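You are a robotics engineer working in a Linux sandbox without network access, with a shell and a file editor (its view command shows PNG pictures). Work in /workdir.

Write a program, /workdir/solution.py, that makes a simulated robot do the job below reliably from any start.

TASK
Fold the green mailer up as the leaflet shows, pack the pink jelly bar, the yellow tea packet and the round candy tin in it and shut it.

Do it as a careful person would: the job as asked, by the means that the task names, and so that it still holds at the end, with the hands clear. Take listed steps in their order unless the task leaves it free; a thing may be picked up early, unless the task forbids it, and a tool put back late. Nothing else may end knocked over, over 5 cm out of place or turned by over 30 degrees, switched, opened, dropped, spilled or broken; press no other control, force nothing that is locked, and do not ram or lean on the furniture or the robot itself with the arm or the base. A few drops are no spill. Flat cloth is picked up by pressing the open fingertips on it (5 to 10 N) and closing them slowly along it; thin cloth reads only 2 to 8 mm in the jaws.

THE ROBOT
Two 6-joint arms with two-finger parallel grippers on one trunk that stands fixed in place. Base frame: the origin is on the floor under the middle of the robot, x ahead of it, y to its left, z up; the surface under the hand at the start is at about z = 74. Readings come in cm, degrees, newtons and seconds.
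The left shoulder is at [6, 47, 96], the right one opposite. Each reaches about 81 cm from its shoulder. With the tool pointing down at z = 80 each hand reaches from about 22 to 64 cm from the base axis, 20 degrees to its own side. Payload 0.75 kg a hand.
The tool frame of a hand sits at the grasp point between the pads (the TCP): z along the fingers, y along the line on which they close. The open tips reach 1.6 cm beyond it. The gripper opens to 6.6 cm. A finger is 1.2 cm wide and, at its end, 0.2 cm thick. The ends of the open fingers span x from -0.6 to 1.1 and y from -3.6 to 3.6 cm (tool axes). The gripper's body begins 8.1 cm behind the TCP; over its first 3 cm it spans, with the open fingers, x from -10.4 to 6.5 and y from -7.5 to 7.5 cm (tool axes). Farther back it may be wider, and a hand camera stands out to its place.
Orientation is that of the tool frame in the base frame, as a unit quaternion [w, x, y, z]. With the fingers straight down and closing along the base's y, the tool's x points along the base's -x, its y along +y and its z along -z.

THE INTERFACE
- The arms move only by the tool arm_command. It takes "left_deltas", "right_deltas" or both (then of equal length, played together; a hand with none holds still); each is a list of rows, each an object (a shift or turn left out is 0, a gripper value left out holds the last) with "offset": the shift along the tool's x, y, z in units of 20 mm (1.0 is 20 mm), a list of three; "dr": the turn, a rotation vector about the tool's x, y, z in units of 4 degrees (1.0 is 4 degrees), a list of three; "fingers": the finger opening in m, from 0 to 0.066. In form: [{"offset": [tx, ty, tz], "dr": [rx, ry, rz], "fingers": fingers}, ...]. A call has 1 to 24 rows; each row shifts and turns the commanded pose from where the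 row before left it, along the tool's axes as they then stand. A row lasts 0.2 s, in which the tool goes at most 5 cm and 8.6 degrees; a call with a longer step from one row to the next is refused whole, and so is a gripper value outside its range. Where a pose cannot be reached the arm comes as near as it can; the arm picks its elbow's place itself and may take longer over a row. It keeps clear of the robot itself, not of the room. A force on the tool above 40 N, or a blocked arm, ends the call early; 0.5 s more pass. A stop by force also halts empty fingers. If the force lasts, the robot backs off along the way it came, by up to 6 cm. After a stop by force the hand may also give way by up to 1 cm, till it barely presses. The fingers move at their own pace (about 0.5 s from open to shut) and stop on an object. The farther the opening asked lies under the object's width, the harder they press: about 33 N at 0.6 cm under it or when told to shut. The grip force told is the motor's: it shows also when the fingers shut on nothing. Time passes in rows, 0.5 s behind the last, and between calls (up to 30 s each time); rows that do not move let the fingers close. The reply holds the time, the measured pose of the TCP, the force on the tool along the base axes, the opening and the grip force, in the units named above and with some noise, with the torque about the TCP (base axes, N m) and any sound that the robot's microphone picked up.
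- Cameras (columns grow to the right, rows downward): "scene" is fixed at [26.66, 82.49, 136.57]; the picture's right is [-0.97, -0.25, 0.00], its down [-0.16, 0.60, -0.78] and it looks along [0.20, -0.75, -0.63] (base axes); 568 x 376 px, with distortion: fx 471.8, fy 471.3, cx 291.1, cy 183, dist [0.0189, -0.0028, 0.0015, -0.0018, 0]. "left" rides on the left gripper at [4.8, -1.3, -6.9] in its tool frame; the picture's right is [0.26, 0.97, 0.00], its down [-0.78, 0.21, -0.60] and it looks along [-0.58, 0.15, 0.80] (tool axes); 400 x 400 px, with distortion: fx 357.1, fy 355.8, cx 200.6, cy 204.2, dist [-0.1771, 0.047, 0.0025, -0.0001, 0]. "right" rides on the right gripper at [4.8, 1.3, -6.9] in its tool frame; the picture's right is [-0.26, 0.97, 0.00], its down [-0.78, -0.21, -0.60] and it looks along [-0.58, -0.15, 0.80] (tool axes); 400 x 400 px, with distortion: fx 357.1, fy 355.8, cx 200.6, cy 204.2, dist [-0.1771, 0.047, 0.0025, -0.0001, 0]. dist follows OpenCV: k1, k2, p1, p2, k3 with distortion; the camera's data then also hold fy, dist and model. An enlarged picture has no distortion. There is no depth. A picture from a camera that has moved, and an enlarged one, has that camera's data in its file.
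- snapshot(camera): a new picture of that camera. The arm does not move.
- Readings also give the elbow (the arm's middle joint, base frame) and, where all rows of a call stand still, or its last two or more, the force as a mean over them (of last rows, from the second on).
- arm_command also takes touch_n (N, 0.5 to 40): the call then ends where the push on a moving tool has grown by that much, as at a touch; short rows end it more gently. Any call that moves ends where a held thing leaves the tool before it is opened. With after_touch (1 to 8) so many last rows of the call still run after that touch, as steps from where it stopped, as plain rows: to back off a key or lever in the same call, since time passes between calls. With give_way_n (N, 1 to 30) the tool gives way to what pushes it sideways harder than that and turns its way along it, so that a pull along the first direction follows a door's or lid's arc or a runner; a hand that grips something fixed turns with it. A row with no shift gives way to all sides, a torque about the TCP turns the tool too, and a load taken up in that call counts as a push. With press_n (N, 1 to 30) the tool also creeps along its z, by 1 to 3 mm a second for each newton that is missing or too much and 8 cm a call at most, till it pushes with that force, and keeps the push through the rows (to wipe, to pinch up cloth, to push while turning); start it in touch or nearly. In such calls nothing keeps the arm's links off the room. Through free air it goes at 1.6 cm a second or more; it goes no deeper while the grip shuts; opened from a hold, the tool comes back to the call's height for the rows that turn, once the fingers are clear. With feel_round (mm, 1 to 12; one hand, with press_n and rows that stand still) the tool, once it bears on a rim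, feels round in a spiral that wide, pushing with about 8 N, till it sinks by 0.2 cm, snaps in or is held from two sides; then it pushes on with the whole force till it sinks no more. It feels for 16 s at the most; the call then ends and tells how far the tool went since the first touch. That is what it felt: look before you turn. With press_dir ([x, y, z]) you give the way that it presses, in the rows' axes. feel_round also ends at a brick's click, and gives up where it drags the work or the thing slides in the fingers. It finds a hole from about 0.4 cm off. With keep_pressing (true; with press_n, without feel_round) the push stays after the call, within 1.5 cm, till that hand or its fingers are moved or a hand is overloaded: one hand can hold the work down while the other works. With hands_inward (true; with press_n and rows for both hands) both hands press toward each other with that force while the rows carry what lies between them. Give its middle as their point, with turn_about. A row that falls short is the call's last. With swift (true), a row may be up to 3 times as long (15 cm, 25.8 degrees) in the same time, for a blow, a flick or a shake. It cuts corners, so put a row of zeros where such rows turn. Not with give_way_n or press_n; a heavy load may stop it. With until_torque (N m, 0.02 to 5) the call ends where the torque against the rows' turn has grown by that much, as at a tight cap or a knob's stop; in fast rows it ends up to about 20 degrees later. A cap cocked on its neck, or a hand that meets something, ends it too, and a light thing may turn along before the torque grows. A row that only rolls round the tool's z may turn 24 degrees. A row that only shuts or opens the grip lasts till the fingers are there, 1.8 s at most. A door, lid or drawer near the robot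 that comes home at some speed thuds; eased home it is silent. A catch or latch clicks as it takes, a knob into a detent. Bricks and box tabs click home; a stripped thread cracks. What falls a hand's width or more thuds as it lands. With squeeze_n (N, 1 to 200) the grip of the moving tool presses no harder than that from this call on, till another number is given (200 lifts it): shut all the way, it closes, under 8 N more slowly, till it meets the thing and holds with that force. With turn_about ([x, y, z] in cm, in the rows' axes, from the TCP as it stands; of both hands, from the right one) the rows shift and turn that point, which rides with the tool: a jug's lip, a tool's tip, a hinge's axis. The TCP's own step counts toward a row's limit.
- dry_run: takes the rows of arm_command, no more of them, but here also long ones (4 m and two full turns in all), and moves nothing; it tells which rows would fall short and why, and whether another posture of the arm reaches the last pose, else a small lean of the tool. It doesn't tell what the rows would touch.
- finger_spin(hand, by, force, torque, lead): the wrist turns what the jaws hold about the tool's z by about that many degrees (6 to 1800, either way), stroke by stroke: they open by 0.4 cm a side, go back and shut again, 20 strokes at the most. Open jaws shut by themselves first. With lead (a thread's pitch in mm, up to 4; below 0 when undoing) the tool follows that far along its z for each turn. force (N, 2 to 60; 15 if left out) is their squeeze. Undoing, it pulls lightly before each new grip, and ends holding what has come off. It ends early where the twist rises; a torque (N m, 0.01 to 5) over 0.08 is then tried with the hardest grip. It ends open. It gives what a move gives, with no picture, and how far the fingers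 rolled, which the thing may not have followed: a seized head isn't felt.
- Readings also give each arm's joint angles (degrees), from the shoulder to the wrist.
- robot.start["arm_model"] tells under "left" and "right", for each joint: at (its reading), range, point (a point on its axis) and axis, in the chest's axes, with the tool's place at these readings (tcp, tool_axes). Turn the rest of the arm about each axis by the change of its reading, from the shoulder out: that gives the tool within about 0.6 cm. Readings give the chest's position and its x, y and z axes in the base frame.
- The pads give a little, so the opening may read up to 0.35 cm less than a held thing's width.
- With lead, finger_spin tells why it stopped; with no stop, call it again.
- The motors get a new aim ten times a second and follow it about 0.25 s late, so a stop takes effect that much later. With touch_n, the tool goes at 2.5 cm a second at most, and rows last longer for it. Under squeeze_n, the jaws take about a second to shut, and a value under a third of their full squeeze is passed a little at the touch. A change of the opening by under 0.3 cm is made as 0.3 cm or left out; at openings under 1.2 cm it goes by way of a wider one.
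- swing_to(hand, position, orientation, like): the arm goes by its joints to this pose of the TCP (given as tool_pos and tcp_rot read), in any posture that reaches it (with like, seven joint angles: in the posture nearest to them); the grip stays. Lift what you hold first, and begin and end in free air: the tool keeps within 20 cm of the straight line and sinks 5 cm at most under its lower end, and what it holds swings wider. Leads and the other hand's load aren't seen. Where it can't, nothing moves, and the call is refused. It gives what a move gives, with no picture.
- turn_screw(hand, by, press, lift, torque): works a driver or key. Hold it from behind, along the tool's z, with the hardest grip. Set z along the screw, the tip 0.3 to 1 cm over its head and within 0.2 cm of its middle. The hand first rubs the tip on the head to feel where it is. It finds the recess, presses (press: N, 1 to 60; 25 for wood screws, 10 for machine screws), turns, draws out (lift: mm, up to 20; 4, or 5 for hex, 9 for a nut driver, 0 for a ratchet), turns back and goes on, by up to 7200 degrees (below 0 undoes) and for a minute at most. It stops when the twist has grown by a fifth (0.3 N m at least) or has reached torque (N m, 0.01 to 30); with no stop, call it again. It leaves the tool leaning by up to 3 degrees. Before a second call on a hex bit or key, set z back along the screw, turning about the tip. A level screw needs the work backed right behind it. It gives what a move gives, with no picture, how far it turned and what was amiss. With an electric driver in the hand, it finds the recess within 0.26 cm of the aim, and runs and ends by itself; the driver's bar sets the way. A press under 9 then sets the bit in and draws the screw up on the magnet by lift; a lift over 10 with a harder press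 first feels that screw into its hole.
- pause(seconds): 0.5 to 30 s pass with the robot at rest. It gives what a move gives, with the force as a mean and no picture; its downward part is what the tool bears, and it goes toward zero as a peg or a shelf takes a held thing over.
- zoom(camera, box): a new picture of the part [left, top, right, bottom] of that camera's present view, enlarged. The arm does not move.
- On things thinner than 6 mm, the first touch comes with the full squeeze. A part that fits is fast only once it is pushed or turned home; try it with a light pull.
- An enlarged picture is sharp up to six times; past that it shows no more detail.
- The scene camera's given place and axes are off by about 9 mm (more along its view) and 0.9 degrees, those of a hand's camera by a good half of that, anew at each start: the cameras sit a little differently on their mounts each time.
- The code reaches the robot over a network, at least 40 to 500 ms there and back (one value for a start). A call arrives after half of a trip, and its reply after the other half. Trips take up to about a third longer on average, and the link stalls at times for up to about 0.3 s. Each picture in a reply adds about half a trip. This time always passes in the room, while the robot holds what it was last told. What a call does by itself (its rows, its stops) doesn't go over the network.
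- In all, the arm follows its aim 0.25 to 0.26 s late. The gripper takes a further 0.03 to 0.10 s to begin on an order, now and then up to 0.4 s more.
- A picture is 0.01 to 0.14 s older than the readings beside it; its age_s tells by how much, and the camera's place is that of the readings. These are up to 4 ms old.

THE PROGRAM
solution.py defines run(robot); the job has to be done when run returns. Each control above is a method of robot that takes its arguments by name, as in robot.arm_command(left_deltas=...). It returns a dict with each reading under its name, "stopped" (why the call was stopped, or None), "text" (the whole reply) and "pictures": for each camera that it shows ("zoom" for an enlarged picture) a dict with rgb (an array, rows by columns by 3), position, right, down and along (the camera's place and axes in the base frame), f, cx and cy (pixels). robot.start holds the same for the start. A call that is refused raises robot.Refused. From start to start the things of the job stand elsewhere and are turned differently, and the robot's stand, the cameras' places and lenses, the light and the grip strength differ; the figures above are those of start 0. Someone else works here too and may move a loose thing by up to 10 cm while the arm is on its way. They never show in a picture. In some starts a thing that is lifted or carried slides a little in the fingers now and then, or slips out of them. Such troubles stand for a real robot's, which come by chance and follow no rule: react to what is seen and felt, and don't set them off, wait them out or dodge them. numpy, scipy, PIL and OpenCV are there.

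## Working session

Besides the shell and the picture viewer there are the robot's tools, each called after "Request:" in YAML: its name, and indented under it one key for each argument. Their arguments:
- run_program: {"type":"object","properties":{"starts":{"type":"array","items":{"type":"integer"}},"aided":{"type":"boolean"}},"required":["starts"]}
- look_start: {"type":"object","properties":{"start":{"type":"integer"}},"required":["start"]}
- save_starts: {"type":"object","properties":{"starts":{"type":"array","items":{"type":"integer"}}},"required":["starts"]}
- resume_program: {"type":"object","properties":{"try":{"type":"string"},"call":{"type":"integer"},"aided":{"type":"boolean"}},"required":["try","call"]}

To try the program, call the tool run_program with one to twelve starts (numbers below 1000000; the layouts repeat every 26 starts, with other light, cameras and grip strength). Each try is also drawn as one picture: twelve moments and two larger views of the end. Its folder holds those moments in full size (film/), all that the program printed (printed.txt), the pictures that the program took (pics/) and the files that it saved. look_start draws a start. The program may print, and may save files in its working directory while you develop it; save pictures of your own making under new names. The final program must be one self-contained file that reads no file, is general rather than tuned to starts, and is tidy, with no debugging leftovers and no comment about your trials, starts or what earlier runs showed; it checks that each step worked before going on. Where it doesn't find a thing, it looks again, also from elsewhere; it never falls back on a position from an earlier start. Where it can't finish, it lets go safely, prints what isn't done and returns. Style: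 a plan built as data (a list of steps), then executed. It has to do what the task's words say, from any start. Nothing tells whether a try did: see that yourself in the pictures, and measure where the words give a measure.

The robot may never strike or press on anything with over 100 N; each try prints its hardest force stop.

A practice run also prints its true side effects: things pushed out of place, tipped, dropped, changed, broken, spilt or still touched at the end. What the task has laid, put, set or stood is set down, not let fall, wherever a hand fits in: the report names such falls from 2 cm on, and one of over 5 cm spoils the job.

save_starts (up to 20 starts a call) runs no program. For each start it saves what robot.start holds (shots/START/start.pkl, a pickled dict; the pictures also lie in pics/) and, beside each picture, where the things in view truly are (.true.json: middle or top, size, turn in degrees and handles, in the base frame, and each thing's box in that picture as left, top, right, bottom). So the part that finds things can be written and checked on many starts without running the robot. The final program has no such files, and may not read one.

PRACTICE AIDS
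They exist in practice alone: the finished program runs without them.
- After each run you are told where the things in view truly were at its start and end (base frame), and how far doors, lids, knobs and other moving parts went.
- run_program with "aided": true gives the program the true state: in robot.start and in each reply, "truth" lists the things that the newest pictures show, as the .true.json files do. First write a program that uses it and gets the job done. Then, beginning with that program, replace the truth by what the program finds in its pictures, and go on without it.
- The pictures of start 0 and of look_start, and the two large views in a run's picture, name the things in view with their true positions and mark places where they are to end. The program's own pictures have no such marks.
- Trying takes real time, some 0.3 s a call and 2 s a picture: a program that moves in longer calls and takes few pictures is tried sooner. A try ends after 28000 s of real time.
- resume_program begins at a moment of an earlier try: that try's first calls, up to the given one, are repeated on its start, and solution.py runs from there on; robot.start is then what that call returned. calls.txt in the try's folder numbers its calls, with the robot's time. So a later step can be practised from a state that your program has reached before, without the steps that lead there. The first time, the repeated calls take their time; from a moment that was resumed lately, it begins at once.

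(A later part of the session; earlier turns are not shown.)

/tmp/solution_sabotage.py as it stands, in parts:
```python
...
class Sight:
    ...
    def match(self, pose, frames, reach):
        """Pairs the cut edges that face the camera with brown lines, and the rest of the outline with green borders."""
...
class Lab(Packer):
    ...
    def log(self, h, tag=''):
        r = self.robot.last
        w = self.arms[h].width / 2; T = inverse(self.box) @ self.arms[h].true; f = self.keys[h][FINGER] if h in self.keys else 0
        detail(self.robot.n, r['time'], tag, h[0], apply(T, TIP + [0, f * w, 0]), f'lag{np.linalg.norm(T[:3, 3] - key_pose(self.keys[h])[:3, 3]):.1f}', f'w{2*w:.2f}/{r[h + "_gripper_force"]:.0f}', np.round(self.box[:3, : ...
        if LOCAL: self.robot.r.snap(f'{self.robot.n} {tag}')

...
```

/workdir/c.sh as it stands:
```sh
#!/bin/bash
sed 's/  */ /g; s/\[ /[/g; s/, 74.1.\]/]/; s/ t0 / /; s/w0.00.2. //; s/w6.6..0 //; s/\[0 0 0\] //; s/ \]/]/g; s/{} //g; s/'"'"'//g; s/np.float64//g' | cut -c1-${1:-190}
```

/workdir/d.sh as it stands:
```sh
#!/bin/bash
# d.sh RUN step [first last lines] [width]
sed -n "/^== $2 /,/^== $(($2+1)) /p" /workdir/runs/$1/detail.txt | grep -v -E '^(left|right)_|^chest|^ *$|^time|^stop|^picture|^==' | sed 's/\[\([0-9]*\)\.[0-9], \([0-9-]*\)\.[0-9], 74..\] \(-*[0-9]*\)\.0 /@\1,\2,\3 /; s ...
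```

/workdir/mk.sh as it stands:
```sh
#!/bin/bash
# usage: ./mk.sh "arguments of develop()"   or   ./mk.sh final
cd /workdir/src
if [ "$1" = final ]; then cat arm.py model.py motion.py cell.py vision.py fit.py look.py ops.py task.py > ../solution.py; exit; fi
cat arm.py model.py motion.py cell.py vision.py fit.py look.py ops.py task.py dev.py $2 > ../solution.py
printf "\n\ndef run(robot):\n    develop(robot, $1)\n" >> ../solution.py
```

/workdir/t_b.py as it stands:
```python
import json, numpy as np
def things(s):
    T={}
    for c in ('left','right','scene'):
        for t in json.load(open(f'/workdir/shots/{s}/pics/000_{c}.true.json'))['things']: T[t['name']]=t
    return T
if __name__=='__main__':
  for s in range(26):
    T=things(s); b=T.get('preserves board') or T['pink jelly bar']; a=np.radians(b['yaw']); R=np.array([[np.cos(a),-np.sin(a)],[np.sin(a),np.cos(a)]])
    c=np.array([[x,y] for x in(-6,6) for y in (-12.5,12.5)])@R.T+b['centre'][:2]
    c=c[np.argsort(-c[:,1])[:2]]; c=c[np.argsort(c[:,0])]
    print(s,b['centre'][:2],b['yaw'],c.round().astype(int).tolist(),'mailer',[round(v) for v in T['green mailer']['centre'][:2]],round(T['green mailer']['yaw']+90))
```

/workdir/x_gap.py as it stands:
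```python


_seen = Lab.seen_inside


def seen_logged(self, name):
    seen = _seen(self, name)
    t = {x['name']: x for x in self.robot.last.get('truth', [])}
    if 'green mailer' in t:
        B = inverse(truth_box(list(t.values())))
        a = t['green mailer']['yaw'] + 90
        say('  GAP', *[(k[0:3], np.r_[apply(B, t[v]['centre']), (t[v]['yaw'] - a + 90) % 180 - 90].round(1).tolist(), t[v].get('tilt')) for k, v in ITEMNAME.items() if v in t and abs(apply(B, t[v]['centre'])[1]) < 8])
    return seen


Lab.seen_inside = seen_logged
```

```bash
cd /workdir && mkdir -p old/src_088 && cp src/*.py old/src_088/; for r in 141 143 148; do echo "## $r"; grep -B3 -A0 'STOP' runs/087_start$r/detail.txt | sed 's/stopped in row \([0-9]*\).*no\(t\|\) [^w]*\(\[[^]]*\] \(w\|\[\)\)/row \1 \3/' | cut -c1-330; grep -n -E '^== |STOP' runs/087_start$r/detail.txt | grep -B1 STOP | head -1 | cut -c1-60; done; cat > t_stop.py <<'EOF'
import re,glob,collections
C=collections.Counter(); n=0
for f in sorted(glob.glob('runs/*/log.txt')):
    run=f.split('/')[1]
    if run[:3] not in ('068','069','076','087'): continue
    n+=1; pend=[]
    for l in open(f):
        if l.startswith('  !'): pend.append(re.sub(r'-?\d+ deg','N deg',re.sub(r'\s+! \d+ ','',l))[:62].strip())
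        m=re.match(r'(\d+) \[',l)
        if m:
            for p in pend: C[(int(m[1]),re.sub(r'row \d+','',p))]+=1
            pend=[]
print(n)
for k,v in sorted(C.items()): print(v,*k)
EOF
python t_stop.py
```

```text
## 141
135 LOOK r m0 [38.7 10.2 11.6] f=28 miss [-0.07 -0.14] -0.3 true 
136 267.2 to r [-11.63  -4.84   1.64] lag0.4 w6.61/0 [6 3 0] [38.5, 10.3, 74.1] -78.0 t0 fw=26  
137 269.6 go r [-5.79 -4.66  3.95] lag0.8 w5.02/2 [-17 -11   4] [38.6, 10.3, 74.2] -78.0 t0 fw=79  
138 271.4 STOP stopped in row 5 (left hand): the force on the tool passed its limit at 40 N (the readings are from after the stop); the commanded pose is now the measured one r [-1.91 -4.38  3.01] lag1.2 w3.53/1 [11  9 -1] [38.9, 10.4, 74.1] -76.0 t0 fw=137 lfe=-6 rbe=1 rfe=-6  
38:== 2 fold the front wall up
## 143
98 LOOK r m0 [34.  19.8 17.3] f=28 rbe=-4 miss [ 0.01 -0.03] -0.2 true 
99 231.5 to r [-11.82  -4.78   1.69] lag0.3 w6.60/0 [1 1 0] [33.7, 19.7, 74.1] -73.0 t0 fw=26  
100 234.1 go r [-6.16 -4.52  4.21] lag1.1 w5.10/2 [-24 -16   3] [33.9, 19.8, 74.2] -72.0 t1 bw=1 fw=74  
101 236.2 STOP stopped in row 5 (right hand): the force on the tool passed its limit at 40 N (the readings are from after the stop); the commanded pose is now the measured one r [-2.05 -4.26  3.03] lag1.4 w3.54/0 [22 17  1] [33.9, 19.8, 74.1] -72.0 t0 fw=138 lfe=-8 rfe=-8  
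33:== 2 fold the front wall up
## 148
115 LOOK r m0 [36.7 16.  13.4] f=30 lt=-4 rbe=-4 miss [ 0.   -0.02] 0.2 true 
116 259.6 to r [-12.14  -5.01   1.41] lag0.2 w6.60/0 [ 1 -2  1] [37.4, 15.8, 74.1] -77.0 t0 fw=29  
117 262.2 go r [-5.9  -4.78  4.06] lag0.8 w5.12/1 [-18 -13   4] [37.4, 15.8, 74.2] -76.0 t0 fw=80  
118 264.1 STOP stopped in row 5 (left hand): the force on the tool passed its limit at 40 N (the readings are from after the stop); the commanded pose is now the measured one r [-2.33 -4.58  2.7 ] lag1.2 w3.55/0 [13 12  0] [38.3, 16.0, 74.1] -73.0 t0 fw=128 lfe=-1 rfe=-1  
35:== 2 fold the front wall up
40
1 0 Trouble('the pictures of the flat mailer disagree') ['explore'
20 1 Trouble('the front panel stands at N degrees') []
6 1 Trouble('the mailer is not seen well') ['check', 'look']
1 1 Trouble('the mailer is not seen well') ['start_front', 'look']
5 2 Stopped('stopped in  (left hand): the force on the tool p
1 2 Stopped('stopped in  (right hand): the force on the tool
13 3 Trouble('the right hand has no grip on the mailer') ['raise_ba
1 4 Stopped('stopped in  (right hand): the force on the tool
2 4 Trouble('the left hand has no grip on the mailer') ['crease_ba
2 4 Trouble('the right hand has no grip on the mailer') ['crease_b
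1 5 Trouble('the left front ear panel stands at N degrees') []
2 5 Trouble('the left hand has no grip on the mailer') ['fold_ears
7 5 Trouble('the left hand would meet the robot') ['fold_ears', 'w
12 5 Trouble('the right hand has no grip on the mailer') ['fold_ear
7 6 Trouble('the left hand has no grip on the mailer') ['fold_ears
5 8 Trouble('the right outer panel stands at N degrees') []
7 10 Trouble('the left outer panel stands at N degrees') []
7 11 Trouble('the left side wall has not clicked home') ['roll_side
1 13 Trouble('the tea packet is not in the hand') ['pack', 'carry_i
1 14 Trouble('the candy tin is not in the hand') ['pack', 'carry_in
1 15 Trouble('the left hand has no grip on the mailer') ['fold_flap
```

```bash
cd /workdir && sed -i "s/not in ('068','069','076','087')/not in sys.argv[1:]/; s/import re,glob,collections/import re,glob,collections,sys/" t_stop.py && python t_stop.py 076 087; for r in 141 144; do ./d.sh 087_start$r 8 1 60 150 | grep -A8 -B8 TROUBLE | cut -c1-170; echo; done
```

```text
20
11 1 Trouble('the front panel stands at N degrees') []
2 2 Stopped('stopped in  (left hand): the force on the tool p
1 2 Stopped('stopped in  (right hand): the force on the tool
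4 8 Trouble('the right outer panel stands at N degrees') []
7 11 Trouble('the left side wall has not clicked home') ['roll_side
1 13 Trouble('the tea packet is not in the hand') ['pack', 'carry_i
1 14 Trouble('the candy tin is not in the hand') ['pack', 'carry_in
282 go r [-0.95 -7.49 1.67] lag0.4 w0.99/13 [-1 0 16] @37,7,-91 t1 bw=86 fw=87 lbe=92 lfe=88 rbe=90 rfe=90 riw=108 row=90 rwt=72 
283 go r [-0.38 -7.28 2.05] lag0.7 w1.22/5 [-11 -23 6] @37,7,-89 t1 bw=86 fw=87 lbe=92 lfe=88 rbe=90 rfe=90 riw=101 row=90 rwt=80 CLICK
284 go r [-0.74 -7.41 2.57] lag0.3 w0.99/20 [13 21 -9] @37,7,-90 t2 bw=88 fw=88 lbe=92 lfe=88 rbe=90 rfe=90 riw=101 row=90 rwt=80 
285 go r [-0.82 -7.54 2.89] lag0.6 w0.99/20 [14 24 -12] @37,7,-91 t3 bw=88 fw=88 lbe=92 lfe=88 low=2 rbe=90 rfe=89 riw=101 row=90 rwt=80 
286 go r [-0.97 -7.4 2.09] lag0.8 w0.99/19 [-6 -5 22] @37,7,-91 t1 bw=88 fw=88 lbe=92 lfe=88 rbe=90 rfe=90 riw=101 row=90 rwt=80 
287 go r [-0.42 -6.18 8.56] lag0.6 w3.23/0 [10 16 -3] @37,7,-90 t1 bw=89 fw=88 lbe=92 lfe=88 rbe=89 rfe=89 riw=100 row=90 rwt=79 
291 LOOK r m0 [37.3 7.9 0.4] f=91 b=87 lfe=90 lbe=91 lw=10 rfe=93 rbe=89 rw=-3 ro=62 rt=40 ri=49 miss [-0.19 0.24] -0.2 true rfe=89 ri=100 rt=79 ro=90
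294 LOOK r m0 [37.3 7.9 0.2] f=90 b=88 lfe=90 lbe=89 lw=11 rfe=91 rbe=89 ro=77 rt=61 ri=73 miss [-0.14 0.23] -0.5 true ri=100 rt=79 ro=90
TROUBLE Trouble(the right outer panel stands at 77 degrees)
300 LOOK lr m0 [37.4 7.6 0.6] f=90 b=89 lfe=93 lbe=95 lw=10 rfe=90 rbe=87 ro=89 rt=71 ri=73 miss [-0.05 -0.02] 0.3 true rt=79 ri=100 lfe=88

253 go r [-0.54 -3.72 5.9] lag0.2 w5.24/1 [-12 -19 6] @36,8,-90 bw=88 fw=88 lbe=91 lfe=89 rbe=90 rfe=91 riw=11 row=90 rwt=80 
254 go r [-0.48 -5.13 1.69] lag0.2 w3.22/3 [-10 -18 5] @37,8,-89 bw=88 fw=87 lbe=91 lfe=89 rbe=90 rfe=90 riw=53 row=90 rwt=99 
255 go r [-0.92 -7.42 2.] lag0.8 w0.96/20 [8 15 -11] @37,8,-90 t1 bw=88 fw=87 lbe=91 lfe=89 rbe=90 rfe=90 riw=111 row=90 rwt=69 
256 go r [-1.01 -7.55 2.21] lag1.2 w0.96/20 [14 24 -13] @37,8,-91 t1 bw=88 fw=87 lbe=91 lfe=89 low=1 rbe=90 rfe=90 riw=111 row=90 rwt=69 
257 go r [-1.06 -7.51 1.77] lag0.6 w0.96/19 [4 9 22] @36,8,-91 bw=88 fw=87 lbe=91 lfe=89 rbe=90 rfe=90 riw=100 row=90 rwt=80 CLICK
258 go r [-0.64 -6.42 7.81] lag0.2 w3.25/0 [13 20 -4] @36,8,-91 bw=87 fw=88 lbe=91 lfe=89 rbe=89 rfe=89 riw=99 row=90 rwt=80 
261 LOOK r m0 [37.4 9. -0.2] f=90 b=90 l=-4 lfe=93 lbe=90 lw=9 rfe=95 rbe=92 ro=61 rt=40 ri=49 miss [-0.12 0.18] -0.6 true lfe=89 rfe=89 ri=99 rt=80 r
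264 LOOK r m1 [37.4 9. 0.2] f=89 b=89 lfe=93 lbe=91 lw=9 rfe=95 rbe=92 ro=76 rt=61 ri=48 miss [-0.12 0.15] -0.5 true lfe=89 rfe=89 ri=99 rt=80 ro=90
TROUBLE Trouble(the right outer panel stands at 76 degrees)
270 LOOK lr m0 [37.4 8.7 0.2] f=90 b=89 lfe=93 lbe=92 lw=10 rfe=88 rbe=89 ro=90 rt=71 ri=98 miss [-0.05 -0.1] -0.5 true rt=80 lfe=89
```

```bash
cd /workdir && export OMP_NUM_THREADS=1; (nohup nice python t_kin.py > kin_all2.txt 2>&1 &) ; sleep 3; ./mk.sh "" /workdir/x_gap.py
```

```text
(no output)
```

Request:
run_program:
  starts: [149,150,151,152,153,154,155,156,157,158,159,160]
  aided: true

```text
start 149: the program ran to its end; ended at 1143 s after 489 calls; force stops 1, the hardest at 40 N; side effects: none; picture: runs/089_start149/film.png
truly, at the start (base frame, cm): green mailer middle [34.7, 3.8, 74.1], turned -67.0 degrees; pink jelly bar middle [35.9, -32.1, 75.8], turned -109.0 degrees; green mailer inside top [35.1, 4.0, 74.3], turned -67.0 degrees; yellow tea packet middle [43.0, -34.7, 75.8], turned -109.0 degrees; round candy tin middle [27.9, -29.4, 75.8], turned -109.0 degrees; green mailer front wall middle [27.3, 0.7, 74.1], turned to -0.0 degrees (shut 90.0, open 0.0); green mailer right front ear middle [31.4, -8.7, 74.1], turned to -0.0 degrees (shut 90.0, open 0.0); green mailer right outer wall middle [39.1, -6.6, 74.1], turned to -0.0 degrees (shut 90.0, open 0.0); green mailer left front ear middle [23.5, 10.2, 74.1], turned to -0.0 degrees (shut 90.0, open 0.0); green mailer right wall top middle [40.3, -9.5, 74.1], turned to -0.0 degrees (shut 90.0, open 0.0); green mailer left outer wall middle [30.4, 14.2, 74.1], turned to -0.0 degrees (shut 90.0, open 0.0); green mailer back wall middle [42.1, 6.9, 74.1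], turned to -0.0 degrees (shut 90.0, open 0.0); green mailer right back ear middle [46.0, -2.6, 74.1], turned to 0.0 degrees (shut 90.0, open 0.0); green mailer right inner wall middle [41.5, -12.4, 74.1], turned to -0.0 degrees (shut 90.0, open 0.0); preserves board middle [35.3, -31.9, 74.4], turned -109.0 degrees; green mailer left wall top middle [29.1, 17.2, 74.1], turned to -0.0 degrees (shut 90.0, open 0.0)
truly, at the end (base frame, cm): green mailer middle [37.1, 3.0, 74.1], turned -61.0 degrees; napkin middle [36.1, 57.0, 75.6], its own corners [[27.4, 61.1, 74.5], [38.9, 65.6, 74.6], [41.9, 50.7, 77.3], [34.6, 47.8, 74.4]], 37% lying open; preserves board middle [35.3, -32.0, 74.4], turned -109.0 degrees; green mailer right front ear middle [38.4, -5.4, 76.9], turned to 89.4 degrees (shut 90.0, open 0.0); green mailer right wall top middle [41.0, -4.0, 80.0], turned to 79.8 degrees (shut 90.0, open 0.0); green mailer right outer wall middle [41.2, -4.3, 77.1], turned to 89.6 degrees (shut 90.0, open 0.0); green mailer right inner wall middle [40.8, -3.7, 77.3], turned to 99.3 degrees (shut 90.0, open 0.0); green mailer right lid wing middle [40.6, -3.1, 77.6], turned to 93.3 degrees (shut 90.0, open 0.0); green mailer front wall middle [32.6, 0.5, 77.0], turned to 89.2 degrees (shut 90.0, open 0.0); green mailer tuck flap middle [32.9, 0.7, 76.9], turned to 88.1 degrees (shut 90.0, open 0.0); green mailer lid middle [37.2, 3.0, 79.7], turned to 91.4 degrees (shut 90.0, open 0.0); green mailer back wall middle [41.6, 5.5, 77.1], turned to 91.2 degrees (shut 90.0, open 0.0)
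truly, parts that move: green mailer front wall turns from 90 (shut) to 0 (open) degrees: -0 at the start, -0 to 134.3 on the way, 89.2 at the end; green mailer right front ear turns from 90 (shut) to 0 (open) degrees: -0 at the start, -1 to 167.3 on the way, 89.4 at the end; green mailer right outer wall turns from 90 (shut) to 0 (open) degrees: -0 at the start, -1.5 to 90.4 on the way, 89.6 at the end; green mailer left front ear turns from 90 (shut) to 0 (open) degrees: -0 at the start, -1 to 167.6 on the way, 89.4 at the end; green mailer right wall top turns from 90 (shut) to 0 (open) degrees: -0 at the start, -0.7 to 99.1 on the way, 79.8 at the end; green mailer left outer wall turns from 90 (shut) to 0 (open) degrees: -0 at the start, -0 to 90.4 on the way, 89.6 at the end; green mailer back wall turns from 90 (shut) to 0 (open) degrees: -0 at the start, -0 to 154.9 on the way, 91.2 at the end; green mailer right back ear turns from 90 (shut) to 0 (open) degrees: 0 at the start, -51.1 to 164.7 on the way, 89.5 at the end

start 150: the program ran to its end; ended at 1056 s after 476 calls; force stops 0; side effects: none; picture: runs/089_start150/film.png
truly, at the start (base frame, cm): green mailer middle [28.5, 10.2, 74.1], turned -89.0 degrees; pink jelly bar middle [38.3, -22.0, 75.8], turned -75.0 degrees; green mailer inside top [28.9, 10.2, 74.3], turned -89.0 degrees; yellow tea packet middle [45.6, -20.1, 75.8], turned -75.0 degrees; round candy tin middle [30.1, -24.1, 75.8], turned -75.0 degrees; green mailer back wall middle [36.5, 10.4, 74.1], turned to -0.0 degrees (shut 90.0, open 0.0); green mailer right back ear middle [36.6, 0.1, 74.1], turned to 0.0 degrees (shut 90.0, open 0.0); green mailer lid middle [44.4, 10.6, 74.1], turned to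 -0.0 degrees (shut 90.0, open 0.0); preserves board middle [37.7, -22.1, 74.4], turned -75.0 degrees; green mailer right outer wall middle [28.7, -1.1, 74.1], turned to -0.0 degrees (shut 90.0, open 0.0); green mailer right lid wing middle [44.7, 1.3, 74.1], turned to 0.0 degrees (shut 90.0, open 0.0); green mailer left back ear middle [36.1, 20.6, 74.1], turned to 0.0 degrees (shut 90.0, open 0.0); green mailer right wall top middle [28.8, -4.3, 74.1], turned to -0.0 degrees (shut 90.0, open 0.0); green mailer front wall middle [20.4, 10.0, 74.1], turned to -0.0 degrees (shut 90.0, open 0.0); green mailer left outer wall middle [28.2, 21.4, 74.1], turned to -0.0 degrees (shut 90.0, open 0.0); green mailer left lid wing middle [44.2, 19.9, 74.1], turned to 0.0 degrees (shut 90.0, open 0.0)
truly, at the end (base frame, cm): green mailer middle [36.6, 8.1, 74.1], turned -55.0 degrees; preserves board middle [37.7, -22.1, 74.4], turned -75.0 degrees; green mailer right wall top middle [41.2, 1.5, 80.0], turned to 80.1 degrees (shut 90.0, open 0.0); green mailer right outer wall middle [41.4, 1.3, 77.1], turned to 89.6 degrees (shut 90.0, open 0.0); green mailer right inner wall middle [41.0, 1.9, 77.2], turned to 99.1 degrees (shut 90.0, open 0.0); green mailer left wall top middle [32.0, 14.7, 80.0], turned to 80.0 degrees (shut 90.0, open 0.0); green mailer front wall middle [32.4, 5.1, 77.0], turned to 89.2 degrees (shut 90.0, open 0.0); green mailer tuck flap middle [32.6, 5.3, 76.9], turned to 88.1 degrees (shut 90.0, open 0.0); green mailer left outer wall middle [31.8, 14.9, 77.1], turned to 89.6 degrees (shut 90.0, open 0.0); green mailer left inner wall middle [32.2, 14.3, 77.3], turned to 99.2 degrees (shut 90.0, open 0.0); green mailer left lid wing middle [32.6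, 14.0, 77.6], turned to 92.7 degrees (shut 90.0, open 0.0); green mailer lid middle [36.6, 8.1, 79.7], turned to 91.4 degrees (shut 90.0, open 0.0)
truly, parts that move: green mailer back wall turns from 90 (shut) to 0 (open) degrees: -0 at the start, -0 to 155.2 on the way, 91.2 at the end; green mailer right back ear turns from 90 (shut) to 0 (open) degrees: 0 at the start, -53 to 166.7 on the way, 89.5 at the end; green mailer lid turns from 90 (shut) to 0 (open) degrees: -0 at the start, -34.9 to 91.4 on the way, 91.4 at the end; green mailer right outer wall turns from 90 (shut) to 0 (open) degrees: -0 at the start, -0.9 to 90.4 on the way, 89.6 at the end; green mailer right lid wing turns from 90 (shut) to 0 (open) degrees: 0 at the start, -2.1 to 172 on the way, 91.6 at the end; green mailer left back ear turns from 90 (shut) to 0 (open) degrees: 0 at the start, -26.2 to 172 on the way, 89.5 at the end; green mailer right wall top turns from 90 (shut) to 0 (open) degrees: -0 at the start, -0.7 to 98.9 on the way, 80.1 at the end; green mailer front wall turns from 90 (shut) to 0 (open) degrees: -0 at the start, -0 to 131 on the way, 89.2 at the end

start 151: the program ran to its end; ended at 1062 s after 485 calls; force stops 0; side effects: none; picture: runs/089_start151/film.png
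truly, at the start (base frame, cm): green mailer middle [38.9, 12.0, 74.1], turned -67.0 degrees; pink jelly bar middle [41.5, -23.4, 75.8], turned -107.0 degrees; green mailer inside top [39.3, 12.1, 74.3], turned -67.0 degrees; yellow tea packet middle [48.8, -25.6, 75.8], turned -107.0 degrees; round candy tin middle [33.5, -20.8, 75.8], turned -107.0 degrees; green mailer front wall middle [31.5, 8.9, 74.1], turned to -0.0 degrees (shut 90.0, open 0.0); green mailer right front ear middle [35.6, -0.5, 74.1], turned to -0.0 degrees (shut 90.0, open 0.0); green mailer right outer wall middle [43.3, 1.6, 74.1], turned to -0.0 degrees (shut 90.0, open 0.0); green mailer left front ear middle [27.6, 18.4, 74.1], turned to -0.0 degrees (shut 90.0, open 0.0); green mailer back wall middle [46.3, 15.1, 74.1], turned to -0.0 degrees (shut 90.0, open 0.0); green mailer right wall top middle [44.5, -1.4, 74.1], turned to -0.0 degrees (shut 90.0, open 0.0); green mailer left outer wall middle [34.5, 22.4, 74.1], turned to -0.0 degrees (shut 90.0, open 0.0); green mailer right back ear middle [50.2, 5.6, 74.1], turned to 0.0 degrees (shut 90.0, open 0.0); green mailer right inner wall middle [45.7, -4.3, 74.1], turned to -0.0 degrees (shut 90.0, open 0.0); green mailer left wall top middle [33.3, 25.3, 74.1], turned to -0.0 degrees (shut 90.0, open 0.0); green mailer left back ear middle [42.2, 24.5, 74.1], turned to 0.0 degrees (shut 90.0, open 0.0)
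truly, at the end (base frame, cm): preserves board middle [41.0, -23.2, 74.4], turned -107.0 degrees; green mailer right wall top middle [40.9, -3.8, 80.0], turned to 79.7 degrees (shut 90.0, open 0.0); green mailer right outer wall middle [41.1, -4.1, 77.1], turned to 89.6 degrees (shut 90.0, open 0.0); green mailer right inner wall middle [40.7, -3.5, 77.3], turned to 99.5 degrees (shut 90.0, open 0.0); green mailer front wall middle [32.5, 0.7, 77.0], turned to 89.2 degrees (shut 90.0, open 0.0); green mailer lid middle [37.1, 3.2, 79.7], turned to 91.2 degrees (shut 90.0, open 0.0); green mailer back wall middle [41.5, 5.7, 77.1], turned to 91.2 degrees (shut 90.0, open 0.0)
truly, parts that move: green mailer front wall turns from 90 (shut) to 0 (open) degrees: -0 at the start, -0 to 140 on the way, 89.2 at the end; green mailer right front ear turns from 90 (shut) to 0 (open) degrees: -0 at the start, -8.9 to 169.1 on the way, 89.4 at the end; green mailer right outer wall turns from 90 (shut) to 0 (open) degrees: -0 at the start, -0.1 to 90.4 on the way, 89.6 at the end; green mailer left front ear turns from 90 (shut) to 0 (open) degrees: -0 at the start, -8.9 to 168.1 on the way, 89.4 at the end; green mailer back wall turns from 90 (shut) to 0 (open) degrees: -0 at the start, -0 to 155.6 on the way, 91.2 at the end; green mailer right wall top turns from 90 (shut) to 0 (open) degrees: -0 at the start, -0.8 to 99.1 on the way, 79.7 at the end; green mailer left outer wall turns from 90 (shut) to 0 (open) degrees: -0 at the start, -0 to 90.4 on the way, 89.6 at the end; green mailer right back ear turns from 90 (shut) to 0 (open) degrees: 0 at the start, -51.5 to 167 on the way, 89.5 at the end

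start 152: the program ran to its end; ended at 1072 s after 517 calls; force stops 0; side effects: none; picture: runs/089_start152/film.png
truly, at the start (base frame, cm): green mailer middle [29.1, 9.3, 74.1], turned -123.0 degrees; pink jelly bar middle [36.6, -19.5, 75.8], turned -90.0 degrees; green mailer inside top [29.4, 9.1, 74.3], turned -123.0 degrees; yellow tea packet middle [44.2, -19.5, 75.8], turned -90.0 degrees; round candy tin middle [28.2, -19.5, 75.8], turned -90.0 degrees; preserves board middle [36.0, -19.5, 74.4], turned -90.0 degrees; green mailer right lid wing middle [37.6, -7.2, 74.1], turned to 0.0 degrees (shut 90.0, open 0.0); green mailer right back ear middle [30.3, -3.6, 74.1], turned to 0.0 degrees (shut 90.0, open 0.0); green mailer front wall middle [22.4, 13.6, 74.1], turned to -0.0 degrees (shut 90.0, open 0.0); green mailer back wall middle [35.9, 4.9, 74.1], turned to -0.0 degrees (shut 90.0, open 0.0); green mailer right outer wall middle [23.1, -0.2, 74.1], turned to -0.0 degrees (shut 90.0, open 0.0); green mailer right front ear middle [16.9, 4.9, 74.1], turned to -0.0 degrees (shut 90.0, open 0.0); green mailer tuck flap middle [48.9, -3.3, 74.1], turned to -0.0 degrees (shut 90.0, open 0.0); green mailer right wall top middle [21.3, -2.9, 74.1], turned to -0.0 degrees (shut 90.0, open 0.0); green mailer lid middle [42.6, 0.7, 74.1], turned to -0.0 degrees (shut 90.0, open 0.0); green mailer left outer wall middle [35.2, 18.8, 74.1], turned to -0.0 degrees (shut 90.0, open 0.0)
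truly, at the end (base frame, cm): preserves board middle [36.0, -19.5, 74.4], turned -90.0 degrees; green mailer right wall top middle [40.6, -2.9, 80.0], turned to 80.6 degrees (shut 90.0, open 0.0); green mailer right outer wall middle [40.8, -3.2, 77.1], turned to 89.6 degrees (shut 90.0, open 0.0); green mailer right inner wall middle [40.4, -2.6, 77.2], turned to 98.5 degrees (shut 90.0, open 0.0); green mailer front wall middle [32.1, 1.5, 77.0], turned to 89.2 degrees (shut 90.0, open 0.0); green mailer lid middle [36.7, 4.1, 79.7], turned to 91.4 degrees (shut 90.0, open 0.0); green mailer back wall middle [41.0, 6.6, 77.1], turned to 91.3 degrees (shut 90.0, open 0.0)
truly, parts that move: green mailer right lid wing turns from 90 (shut) to 0 (open) degrees: 0 at the start, -3.2 to 172 on the way, 92.4 at the end; green mailer right back ear turns from 90 (shut) to 0 (open) degrees: 0 at the start, -46.9 to 167 on the way, 89.5 at the end; green mailer front wall turns from 90 (shut) to 0 (open) degrees: -0 at the start, -0 to 140.2 on the way, 89.2 at the end; green mailer back wall turns from 90 (shut) to 0 (open) degrees: -0 at the start, -0 to 153.8 on the way, 91.3 at the end; green mailer right outer wall turns from 90 (shut) to 0 (open) degrees: -0 at the start, -0.5 to 90.4 on the way, 89.6 at the end; green mailer right front ear turns from 90 (shut) to 0 (open) degrees: -0 at the start, -9.3 to 167.3 on the way, 89.4 at the end; green mailer tuck flap turns from 90 (shut) to 0 (open) degrees: -0 at the start, -11.2 to 123.3 on the way, 88.2 at the end; green mailer right wall top turns from 90 (shut) to 0 (open) degrees: -0 at the start, -0.6 to 99.1 on the way, 80.6 at the end

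start 153: the program ran to its end; ended at 1331 s after 586 calls; force stops 0; side effects: none; picture: runs/089_start153/film.png
truly, at the start (base frame, cm): green mailer middle [33.1, 18.1, 74.1], turned -107.0 degrees; pink jelly bar middle [36.6, -12.6, 75.8], turned -66.0 degrees; green mailer inside top [33.5, 18.0, 74.3], turned -107.0 degrees; yellow tea packet middle [43.6, -9.4, 75.8], turned -66.0 degrees; round candy tin middle [29.0, -16.0, 75.8], turned -66.0 degrees; green mailer left outer wall middle [36.4, 28.9, 74.1], turned to -0.0 degrees (shut 90.0, open 0.0); green mailer back wall middle [40.9, 15.8, 74.1], turned to -0.0 degrees (shut 90.0, open 0.0); green mailer left back ear middle [43.7, 25.6, 74.1], turned to 0.0 degrees (shut 90.0, open 0.0); green mailer front wall middle [25.5, 20.5, 74.1], turned to -0.0 degrees (shut 90.0, open 0.0); green mailer left wall top middle [37.4, 32.0, 74.1], turned to -0.0 degrees (shut 90.0, open 0.0); green mailer left front ear middle [28.6, 30.2, 74.1], turned to -0.0 degrees (shut 90.0, open 0.0); green mailer right inner wall middle [28.0, 1.2, 74.1], turned to -0.0 degrees (shut 90.0, open 0.0); green mailer left inner wall middle [38.3, 35.0, 74.1], turned to -0.0 degrees (shut 90.0, open 0.0); preserves board middle [36.1, -12.8, 74.4], turned -66.0 degrees; green mailer right wall top middle [28.9, 4.3, 74.1], turned to -0.0 degrees (shut 90.0, open 0.0); green mailer lid middle [48.4, 13.5, 74.1], turned to -0.0 degrees (shut 90.0, open 0.0)
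truly, at the end (base frame, cm): green mailer middle [45.2, 8.0, 74.1], turned -30.0 degrees; preserves board middle [36.1, -12.8, 74.4], turned -66.0 degrees; green mailer front wall middle [42.6, 3.5, 77.0], turned to 89.2 degrees (shut 90.0, open 0.0)
truly, parts that move: green mailer left outer wall turns from 90 (shut) to 0 (open) degrees: -0 at the start, -0.8 to 90.5 on the way, 89.5 at the end; green mailer back wall turns from 90 (shut) to 0 (open) degrees: -0 at the start, -0 to 154.9 on the way, 91.3 at the end; green mailer left back ear turns from 90 (shut) to 0 (open) degrees: 0 at the start, -27.1 to 168.3 on the way, 89.5 at the end; green mailer front wall turns from 90 (shut) to 0 (open) degrees: -0 at the start, -0 to 140.1 on the way, 89.2 at the end; green mailer left wall top turns from 90 (shut) to 0 (open) degrees: -0 at the start, -0.1 to 99.3 on the way, 88.6 at the end; green mailer left front ear turns from 90 (shut) to 0 (open) degrees: -0 at the start, -8.6 to 169.1 on the way, 89.4 at the end; green mailer right inner wall turns from 90 (shut) to 0 (open) degrees: -0 at the start, -0 to 111.3 on the way, 100.5 at the end; green mailer left inner wall turns from 90 (shut) to 0 (open) degrees: -0 at the start, -0 to 109.6 on the way, 90.7 at the end

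start 154: the program ran to its end; ended at 1177 s after 538 calls; force stops 0; side effects: none; picture: runs/089_start154/film.png
truly, at the start (base frame, cm): green mailer middle [43.2, 17.4, 74.1], turned -80.0 degrees; pink jelly bar middle [46.6, -9.5, 75.8], turned -90.0 degrees; green mailer inside top [43.6, 17.5, 74.3], turned -80.0 degrees; yellow tea packet middle [54.2, -9.5, 75.8], turned -90.0 degrees; round candy tin middle [38.2, -9.5, 75.8], turned -90.0 degrees; green mailer left outer wall middle [41.2, 28.5, 74.1], turned to -0.0 degrees (shut 90.0, open 0.0); green mailer left back ear middle [49.1, 28.9, 74.1], turned to 0.0 degrees (shut 90.0, open 0.0); green mailer left wall top middle [40.6, 31.7, 74.1], turned to -0.0 degrees (shut 90.0, open 0.0); green mailer back wall middle [51.1, 18.9, 74.1], turned to -0.0 degrees (shut 90.0, open 0.0); green mailer left front ear middle [33.6, 26.1, 74.1], turned to -0.0 degrees (shut 90.0, open 0.0); green mailer left inner wall middle [40.0, 34.8, 74.1], turned to -0.0 degrees (shut 90.0, open 0.0); green mailer front wall middle [35.3, 16.0, 74.1], turned to -0.0 degrees (shut 90.0, open 0.0); green mailer left lid wing middle [57.2, 29.5, 74.1], turned to 0.0 degrees (shut 90.0, open 0.0); green mailer lid middle [58.9, 20.3, 74.1], turned to -0.0 degrees (shut 90.0, open 0.0); green mailer right back ear middle [52.9, 8.8, 74.1], turned to 0.0 degrees (shut 90.0, open 0.0); green mailer right outer wall middle [45.3, 6.4, 74.1], turned to -0.0 degrees (shut 90.0, open 0.0)
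truly, at the end (base frame, cm): preserves board middle [46.0, -9.5, 74.4], turned -90.0 degrees; green mailer left wall top middle [35.0, 18.2, 80.0], turned to 79.7 degrees (shut 90.0, open 0.0); green mailer left outer wall middle [34.9, 18.5, 77.1], turned to 89.6 degrees (shut 90.0, open 0.0); green mailer left inner wall middle [35.2, 17.9, 77.3], turned to 99.5 degrees (shut 90.0, open 0.0); green mailer left lid wing middle [35.5, 17.4, 77.6], turned to 93.3 degrees (shut 90.0, open 0.0); green mailer right wall top middle [41.6, 3.6, 80.0], turned to 80.7 degrees (shut 90.0, open 0.0); green mailer right outer wall middle [41.7, 3.3, 77.1], turned to 89.6 degrees (shut 90.0, open 0.0); green mailer right inner wall middle [41.4, 3.9, 77.2], turned to 98.5 degrees (shut 90.0, open 0.0)
truly, parts that move: green mailer left outer wall turns from 90 (shut) to 0 (open) degrees: -0 at the start, -0.1 to 90.4 on the way, 89.6 at the end; green mailer left back ear turns from 90 (shut) to 0 (open) degrees: 0 at the start, -32 to 167.6 on the way, 89.5 at the end; green mailer left wall top turns from 90 (shut) to 0 (open) degrees: -0 at the start, -0.1 to 99.2 on the way, 79.7 at the end; green mailer back wall turns from 90 (shut) to 0 (open) degrees: -0 at the start, -0 to 155.5 on the way, 91.1 at the end; green mailer left front ear turns from 90 (shut) to 0 (open) degrees: -0 at the start, -3.9 to 170.1 on the way, 89.4 at the end; green mailer left inner wall turns from 90 (shut) to 0 (open) degrees: -0 at the start, -0.1 to 110.9 on the way, 99.5 at the end; green mailer front wall turns from 90 (shut) to 0 (open) degrees: -0 at the start, -0 to 137.1 on the way, 89.2 at the end; green mailer left lid wing turns from 90 (shut) to 0 (open) degrees: 0 at the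 start, 0 to 172 on the way, 93.3 at the end

start 155: the program ran to its end; ended at 1082 s after 536 calls; force stops 0; side effects: none; picture: runs/089_start155/film.png
truly, at the start (base frame, cm): green mailer middle [42.3, 19.7, 74.1], turned -95.0 degrees; pink jelly bar middle [52.1, -11.4, 75.8], turned -74.0 degrees; green mailer inside top [42.7, 19.6, 74.3], turned -95.0 degrees; yellow tea packet middle [59.4, -9.4, 75.8], turned -74.0 degrees; round candy tin middle [44.0, -13.7, 75.8], turned -74.0 degrees; green mailer front wall middle [34.3, 20.4, 74.1], turned to -0.0 degrees (shut 90.0, open 0.0); green mailer back wall middle [50.4, 18.9, 74.1], turned to -0.0 degrees (shut 90.0, open 0.0); green mailer left outer wall middle [43.4, 30.9, 74.1], turned to -0.0 degrees (shut 90.0, open 0.0); green mailer left front ear middle [35.4, 30.6, 74.1], turned to -0.0 degrees (shut 90.0, open 0.0); green mailer left back ear middle [51.2, 29.1, 74.1], turned to 0.0 degrees (shut 90.0, open 0.0); green mailer right outer wall middle [41.3, 8.4, 74.1], turned to -0.0 degrees (shut 90.0, open 0.0); green mailer left wall top middle [43.7, 34.1, 74.1], turned to -0.0 degrees (shut 90.0, open 0.0); green mailer right front ear middle [33.5, 10.2, 74.1], turned to -0.0 degrees (shut 90.0, open 0.0); green mailer right back ear middle [49.2, 8.7, 74.1], turned to 0.0 degrees (shut 90.0, open 0.0); green mailer right wall top middle [41.0, 5.2, 74.1], turned to -0.0 degrees (shut 90.0, open 0.0); green mailer lid middle [58.2, 18.2, 74.1], turned to -0.0 degrees (shut 90.0, open 0.0)
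truly, at the end (base frame, cm): green mailer right wall top middle [41.7, -1.8, 80.0], turned to 81.6 degrees (shut 90.0, open 0.0); green mailer right outer wall middle [41.8, -2.1, 77.1], turned to 89.6 degrees (shut 90.0, open 0.0); green mailer right inner wall middle [41.5, -1.5, 77.2], turned to 97.6 degrees (shut 90.0, open 0.0); preserves board middle [51.5, -11.6, 74.4], turned -74.0 degrees; green mailer front wall middle [33.2, 2.6, 77.0], turned to 89.2 degrees (shut 90.0, open 0.0); napkin middle [51.1, 72.0, 75.6], its own corners [[42.4, 76.1, 74.5], [53.9, 80.6, 74.6], [56.9, 65.7, 77.3], [49.6, 62.8, 74.4]], 37% lying open; green mailer tuck flap middle [33.4, 2.7, 76.9], turned to 88.2 degrees (shut 90.0, open 0.0); green mailer lid middle [37.7, 5.2, 79.7], turned to 91.4 degrees (shut 90.0, open 0.0); green mailer left wall top middle [33.7, 12.1, 80.0], turned to 80.5 degrees (shut 90.0, open 0.0); green mailer left outer wall middle [33.6, 12.4, 77.1], turned to 89.6 degrees (shut 90.0, open 0.0)
truly, parts that move: green mailer front wall turns from 90 (shut) to 0 (open) degrees: -0 at the start, -0 to 137.4 on the way, 89.2 at the end; green mailer back wall turns from 90 (shut) to 0 (open) degrees: -0 at the start, -0 to 154.8 on the way, 91.2 at the end; green mailer left outer wall turns from 90 (shut) to 0 (open) degrees: -0 at the start, -0 to 90.4 on the way, 89.6 at the end; green mailer left front ear turns from 90 (shut) to 0 (open) degrees: -0 at the start, -4 to 168.1 on the way, 89.4 at the end; green mailer left back ear turns from 90 (shut) to 0 (open) degrees: 0 at the start, -26.1 to 168.6 on the way, 89.5 at the end; green mailer right outer wall turns from 90 (shut) to 0 (open) degrees: -0 at the start, -0.4 to 90.4 on the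 way, 89.6 at the end; green mailer left wall top turns from 90 (shut) to 0 (open) degrees: -0 at the start, -0 to 99.3 on the way, 80.5 at the end; green mailer right front ear turns from 90 (shut) to 0 (open) degrees: -0 at the start, -4 to 168.7 on the way, 89.4 at the end

start 156: the program ran to its end; ended at 987 s after 453 calls; force stops 0; side effects: none; picture: runs/089_start156/film.png
truly, at the start (base frame, cm): green mailer middle [44.8, 21.1, 74.1], turned -78.0 degrees; pink jelly bar middle [45.3, -14.3, 75.8], turned -87.0 degrees; green mailer inside top [45.2, 21.1, 74.3], turned -78.0 degrees; yellow tea packet middle [52.9, -13.9, 75.8], turned -87.0 degrees; round candy tin middle [36.9, -14.7, 75.8], turned -87.0 degrees; green mailer front wall middle [37.0, 19.3, 74.1], turned to -0.0 degrees (shut 90.0, open 0.0); green mailer right front ear middle [39.3, 9.3, 74.1], turned to -0.0 degrees (shut 90.0, open 0.0); green mailer left front ear middle [34.9, 29.3, 74.1], turned to -0.0 degrees (shut 90.0, open 0.0); green mailer right outer wall middle [47.2, 10.1, 74.1], turned to -0.0 degrees (shut 90.0, open 0.0); green mailer right wall top middle [47.9, 6.9, 74.1], turned to -0.0 degrees (shut 90.0, open 0.0); green mailer left outer wall middle [42.4, 32.0, 74.1], turned to -0.0 degrees (shut 90.0, open 0.0); preserves board middle [44.7, -14.3, 74.4], turned -87.0 degrees; green mailer right inner wall middle [48.6, 3.8, 74.1], turned to -0.0 degrees (shut 90.0, open 0.0); green mailer left wall top middle [41.7, 35.2, 74.1], turned to -0.0 degrees (shut 90.0, open 0.0); green mailer back wall middle [52.7, 22.8, 74.1], turned to -0.0 degrees (shut 90.0, open 0.0); green mailer right back ear middle [54.7, 12.8,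 74.1], turned to 0.0 degrees (shut 90.0, open 0.0)
truly, at the end (base frame, cm): green mailer middle [40.8, 8.4, 74.1], turned -57.0 degrees; preserves board middle [44.7, -14.3, 74.4], turned -87.0 degrees; napkin middle [46.1, 72.0, 75.6], its own corners [[37.4, 76.1, 74.5], [48.9, 80.6, 74.6], [51.9, 65.7, 77.3], [44.6, 62.8, 74.4]], 37% lying open; green mailer right wall top middle [45.1, 1.6, 80.0], turned to 81.1 degrees (shut 90.0, open 0.0); green mailer right outer wall middle [45.3, 1.4, 77.1], turned to 89.6 degrees (shut 90.0, open 0.0); green mailer left wall top middle [36.5, 15.1, 80.0], turned to 79.4 degrees (shut 90.0, open 0.0); green mailer right inner wall middle [44.9, 2.0, 77.2], turned to 98.1 degrees (shut 90.0, open 0.0); green mailer front wall middle [36.4, 5.6, 77.0], turned to 89.2 degrees (shut 90.0, open 0.0); green mailer tuck flap middle [36.7, 5.7, 76.9], turned to 88.1 degrees (shut 90.0, open 0.0); green mailer left outer wall middle [36.3, 15.4, 77.1], turned to 89.6 degrees (shut 90.0, open 0.0); green mailer left inner wall middle [36.7, 14.8, 77.3], turned to 99.7 degrees (shut 90.0, open 0.0); green mailer left lid wing middle [37.0, 14.4, 77.6], turned to 92.9 degrees (shut 90.0, open 0.0)
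truly, parts that move: green mailer front wall turns from 90 (shut) to 0 (open) degrees: -0 at the start, -0 to 137.4 on the way, 89.2 at the end; green mailer right front ear turns from 90 (shut) to 0 (open) degrees: -0 at the start, -4.5 to 170.9 on the way, 89.4 at the end; green mailer left front ear turns from 90 (shut) to 0 (open) degrees: -0 at the start, -4.5 to 171.2 on the way, 89.5 at the end; green mailer right outer wall turns from 90 (shut) to 0 (open) degrees: -0 at the start, -0.7 to 90.4 on the way, 89.6 at the end; green mailer right wall top turns from 90 (shut) to 0 (open) degrees: -0 at the start, -0.7 to 98.5 on the way, 81.1 at the end; green mailer left outer wall turns from 90 (shut) to 0 (open) degrees: -0 at the start, -0 to 90.4 on the way, 89.6 at the end; green mailer right inner wall turns from 90 (shut) to 0 (open) degrees: -0 at the start, -0 to 109.6 on the way, 98.1 at the end; green mailer left wall top turns from 90 (shut) to 0 (open) degrees: -0 at the start, -0 to 99.4 on the way, 79.4 at the end

start 157: the program ran to its end; ended at 1113 s after 470 calls; force stops 0; side effects: none; picture: runs/089_start157/film.png
truly, at the start (base frame, cm): green mailer middle [32.7, 6.1, 74.1], turned -99.0 degrees; pink jelly bar middle [41.6, -24.5, 75.8], turned -90.0 degrees; green mailer inside top [33.1, 6.1, 74.3], turned -99.0 degrees; yellow tea packet middle [49.2, -24.5, 75.8], turned -90.0 degrees; round candy tin middle [33.2, -24.5, 75.8], turned -90.0 degrees; preserves board middle [41.0, -24.5, 74.4], turned -90.0 degrees; green mailer front wall middle [24.8, 7.5, 74.1], turned to -0.0 degrees (shut 90.0, open 0.0); green mailer right front ear middle [23.2, -2.7, 74.1], turned to -0.0 degrees (shut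 90.0, open 0.0); green mailer right outer wall middle [30.8, -5.0, 74.1], turned to -0.0 degrees (shut 90.0, open 0.0); green mailer right wall top middle [30.3, -8.1, 74.1], turned to -0.0 degrees (shut 90.0, open 0.0); green mailer back wall middle [40.6, 4.8, 74.1], turned to -0.0 degrees (shut 90.0, open 0.0); green mailer right back ear middle [38.8, -5.2, 74.1], turned to 0.0 degrees (shut 90.0, open 0.0); green mailer right inner wall middle [29.8, -11.2, 74.1], turned to -0.0 degrees (shut 90.0, open 0.0); green mailer left front ear middle [26.6, 17.5, 74.1], turned to -0.0 degrees (shut 90.0, open 0.0); green mailer left outer wall middle [34.5, 17.2, 74.1], turned to -0.0 degrees (shut 90.0, open 0.0); green mailer left back ear middle [42.2, 15.0, 74.1], turned to 0.0 degrees (shut 90.0, open 0.0)
truly, at the end (base frame, cm): green mailer middle [37.9, 3.0, 74.1], turned -60.0 degrees; napkin middle [41.1, 62.0, 75.6], its own corners [[32.4, 66.1, 74.5], [43.9, 70.6, 74.6], [46.9, 55.7, 77.3], [39.6, 52.8, 74.4]], 37% lying open; preserves board middle [41.0, -24.5, 74.4], turned -90.0 degrees; green mailer right front ear middle [39.3, -5.4, 76.9], turned to 89.4 degrees (shut 90.0, open 0.0); green mailer right wall top middle [41.9, -3.9, 80.0], turned to 80.9 degrees (shut 90.0, open 0.0); green mailer right outer wall middle [42.0, -4.2, 77.1], turned to 89.6 degrees (shut 90.0, open 0.0); green mailer right inner wall middle [41.7, -3.6, 77.2], turned to 98.3 degrees (shut 90.0, open 0.0); green mailer right lid wing middle [41.5, -3.1, 77.6], turned to 91.7 degrees (shut 90.0, open 0.0); green mailer front wall middle [33.4, 0.5, 77.0], turned to 89.2 degrees (shut 90.0, open 0.0); green mailer tuck flap middle [33.6, 0.6, 76.9], turned to 88.1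 degrees (shut 90.0, open 0.0); green mailer lid middle [37.9, 3.0, 79.7], turned to 91.5 degrees (shut 90.0, open 0.0); green mailer back wall middle [42.3, 5.5, 77.1], turned to 91.2 degrees (shut 90.0, open 0.0)
truly, parts that move: green mailer front wall turns from 90 (shut) to 0 (open) degrees: -0 at the start, -0 to 138 on the way, 89.2 at the end; green mailer right front ear turns from 90 (shut) to 0 (open) degrees: -0 at the start, -5.1 to 169.3 on the way, 89.4 at the end; green mailer right outer wall turns from 90 (shut) to 0 (open) degrees: -0 at the start, -0.9 to 90.4 on the way, 89.6 at the end; green mailer right wall top turns from 90 (shut) to 0 (open) degrees: -0 at the start, -0.8 to 99.1 on the way, 80.9 at the end; green mailer back wall turns from 90 (shut) to 0 (open) degrees: -0 at the start, -0 to 157 on the way, 91.2 at the end; green mailer right back ear turns from 90 (shut) to 0 (open) degrees: 0 at the start, -57.7 to 165.7 on the way, 89.5 at the end; green mailer right inner wall turns from 90 (shut) to 0 (open) degrees: -0 at the start, -0 to 109.2 on the way, 98.3 at the end; green mailer left front ear turns from 90 (shut) to 0 (open) degrees: -0 at the start, -5.1 to 171.2 on the way, 89.4 at the end

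start 158: the program ran to its end; ended at 961 s after 453 calls; force stops 0; side effects: none; picture: runs/089_start158/film.png
truly, at the start (base frame, cm): green mailer middle [36.0, 22.9, 74.1], turned -85.0 degrees; pink jelly bar middle [39.7, -14.1, 75.8], turned -79.0 degrees; green mailer inside top [36.4, 23.0, 74.3], turned -85.0 degrees; yellow tea packet middle [47.1, -12.7, 75.8], turned -79.0 degrees; round candy tin middle [31.4, -15.7, 75.8], turned -79.0 degrees; preserves board middle [39.1, -14.2, 74.4], turned -79.0 degrees; green mailer right inner wall middle [37.5, 5.4, 74.1], turned to -0.0 degrees (shut 90.0, open 0.0); green mailer right wall top middle [37.2, 8.5, 74.1], turned to -0.0 degrees (shut 90.0, open 0.0); green mailer right outer wall middle [37.0, 11.7, 74.1], turned to -0.0 degrees (shut 90.0, open 0.0); green mailer right front ear middle [29.0, 12.1, 74.1], turned to -0.0 degrees (shut 90.0, open 0.0); green mailer front wall middle [28.0, 22.3, 74.1], turned to -0.0 degrees (shut 90.0, open 0.0); green mailer right back ear middle [44.7, 13.4, 74.1], turned to 0.0 degrees (shut 90.0, open 0.0); green mailer back wall middle [44.1, 23.6, 74.1], turned to -0.0 degrees (shut 90.0, open 0.0); green mailer left front ear middle [27.3, 32.5, 74.1], turned to -0.0 degrees (shut 90.0, open 0.0); green mailer left outer wall middle [35.1, 34.2, 74.1], turned to -0.0 degrees (shut 90.0, open 0.0); green mailer left wall top middle [34.8, 37.4, 74.1], turned to -0.0 degrees (shut 90.0, open 0.0)
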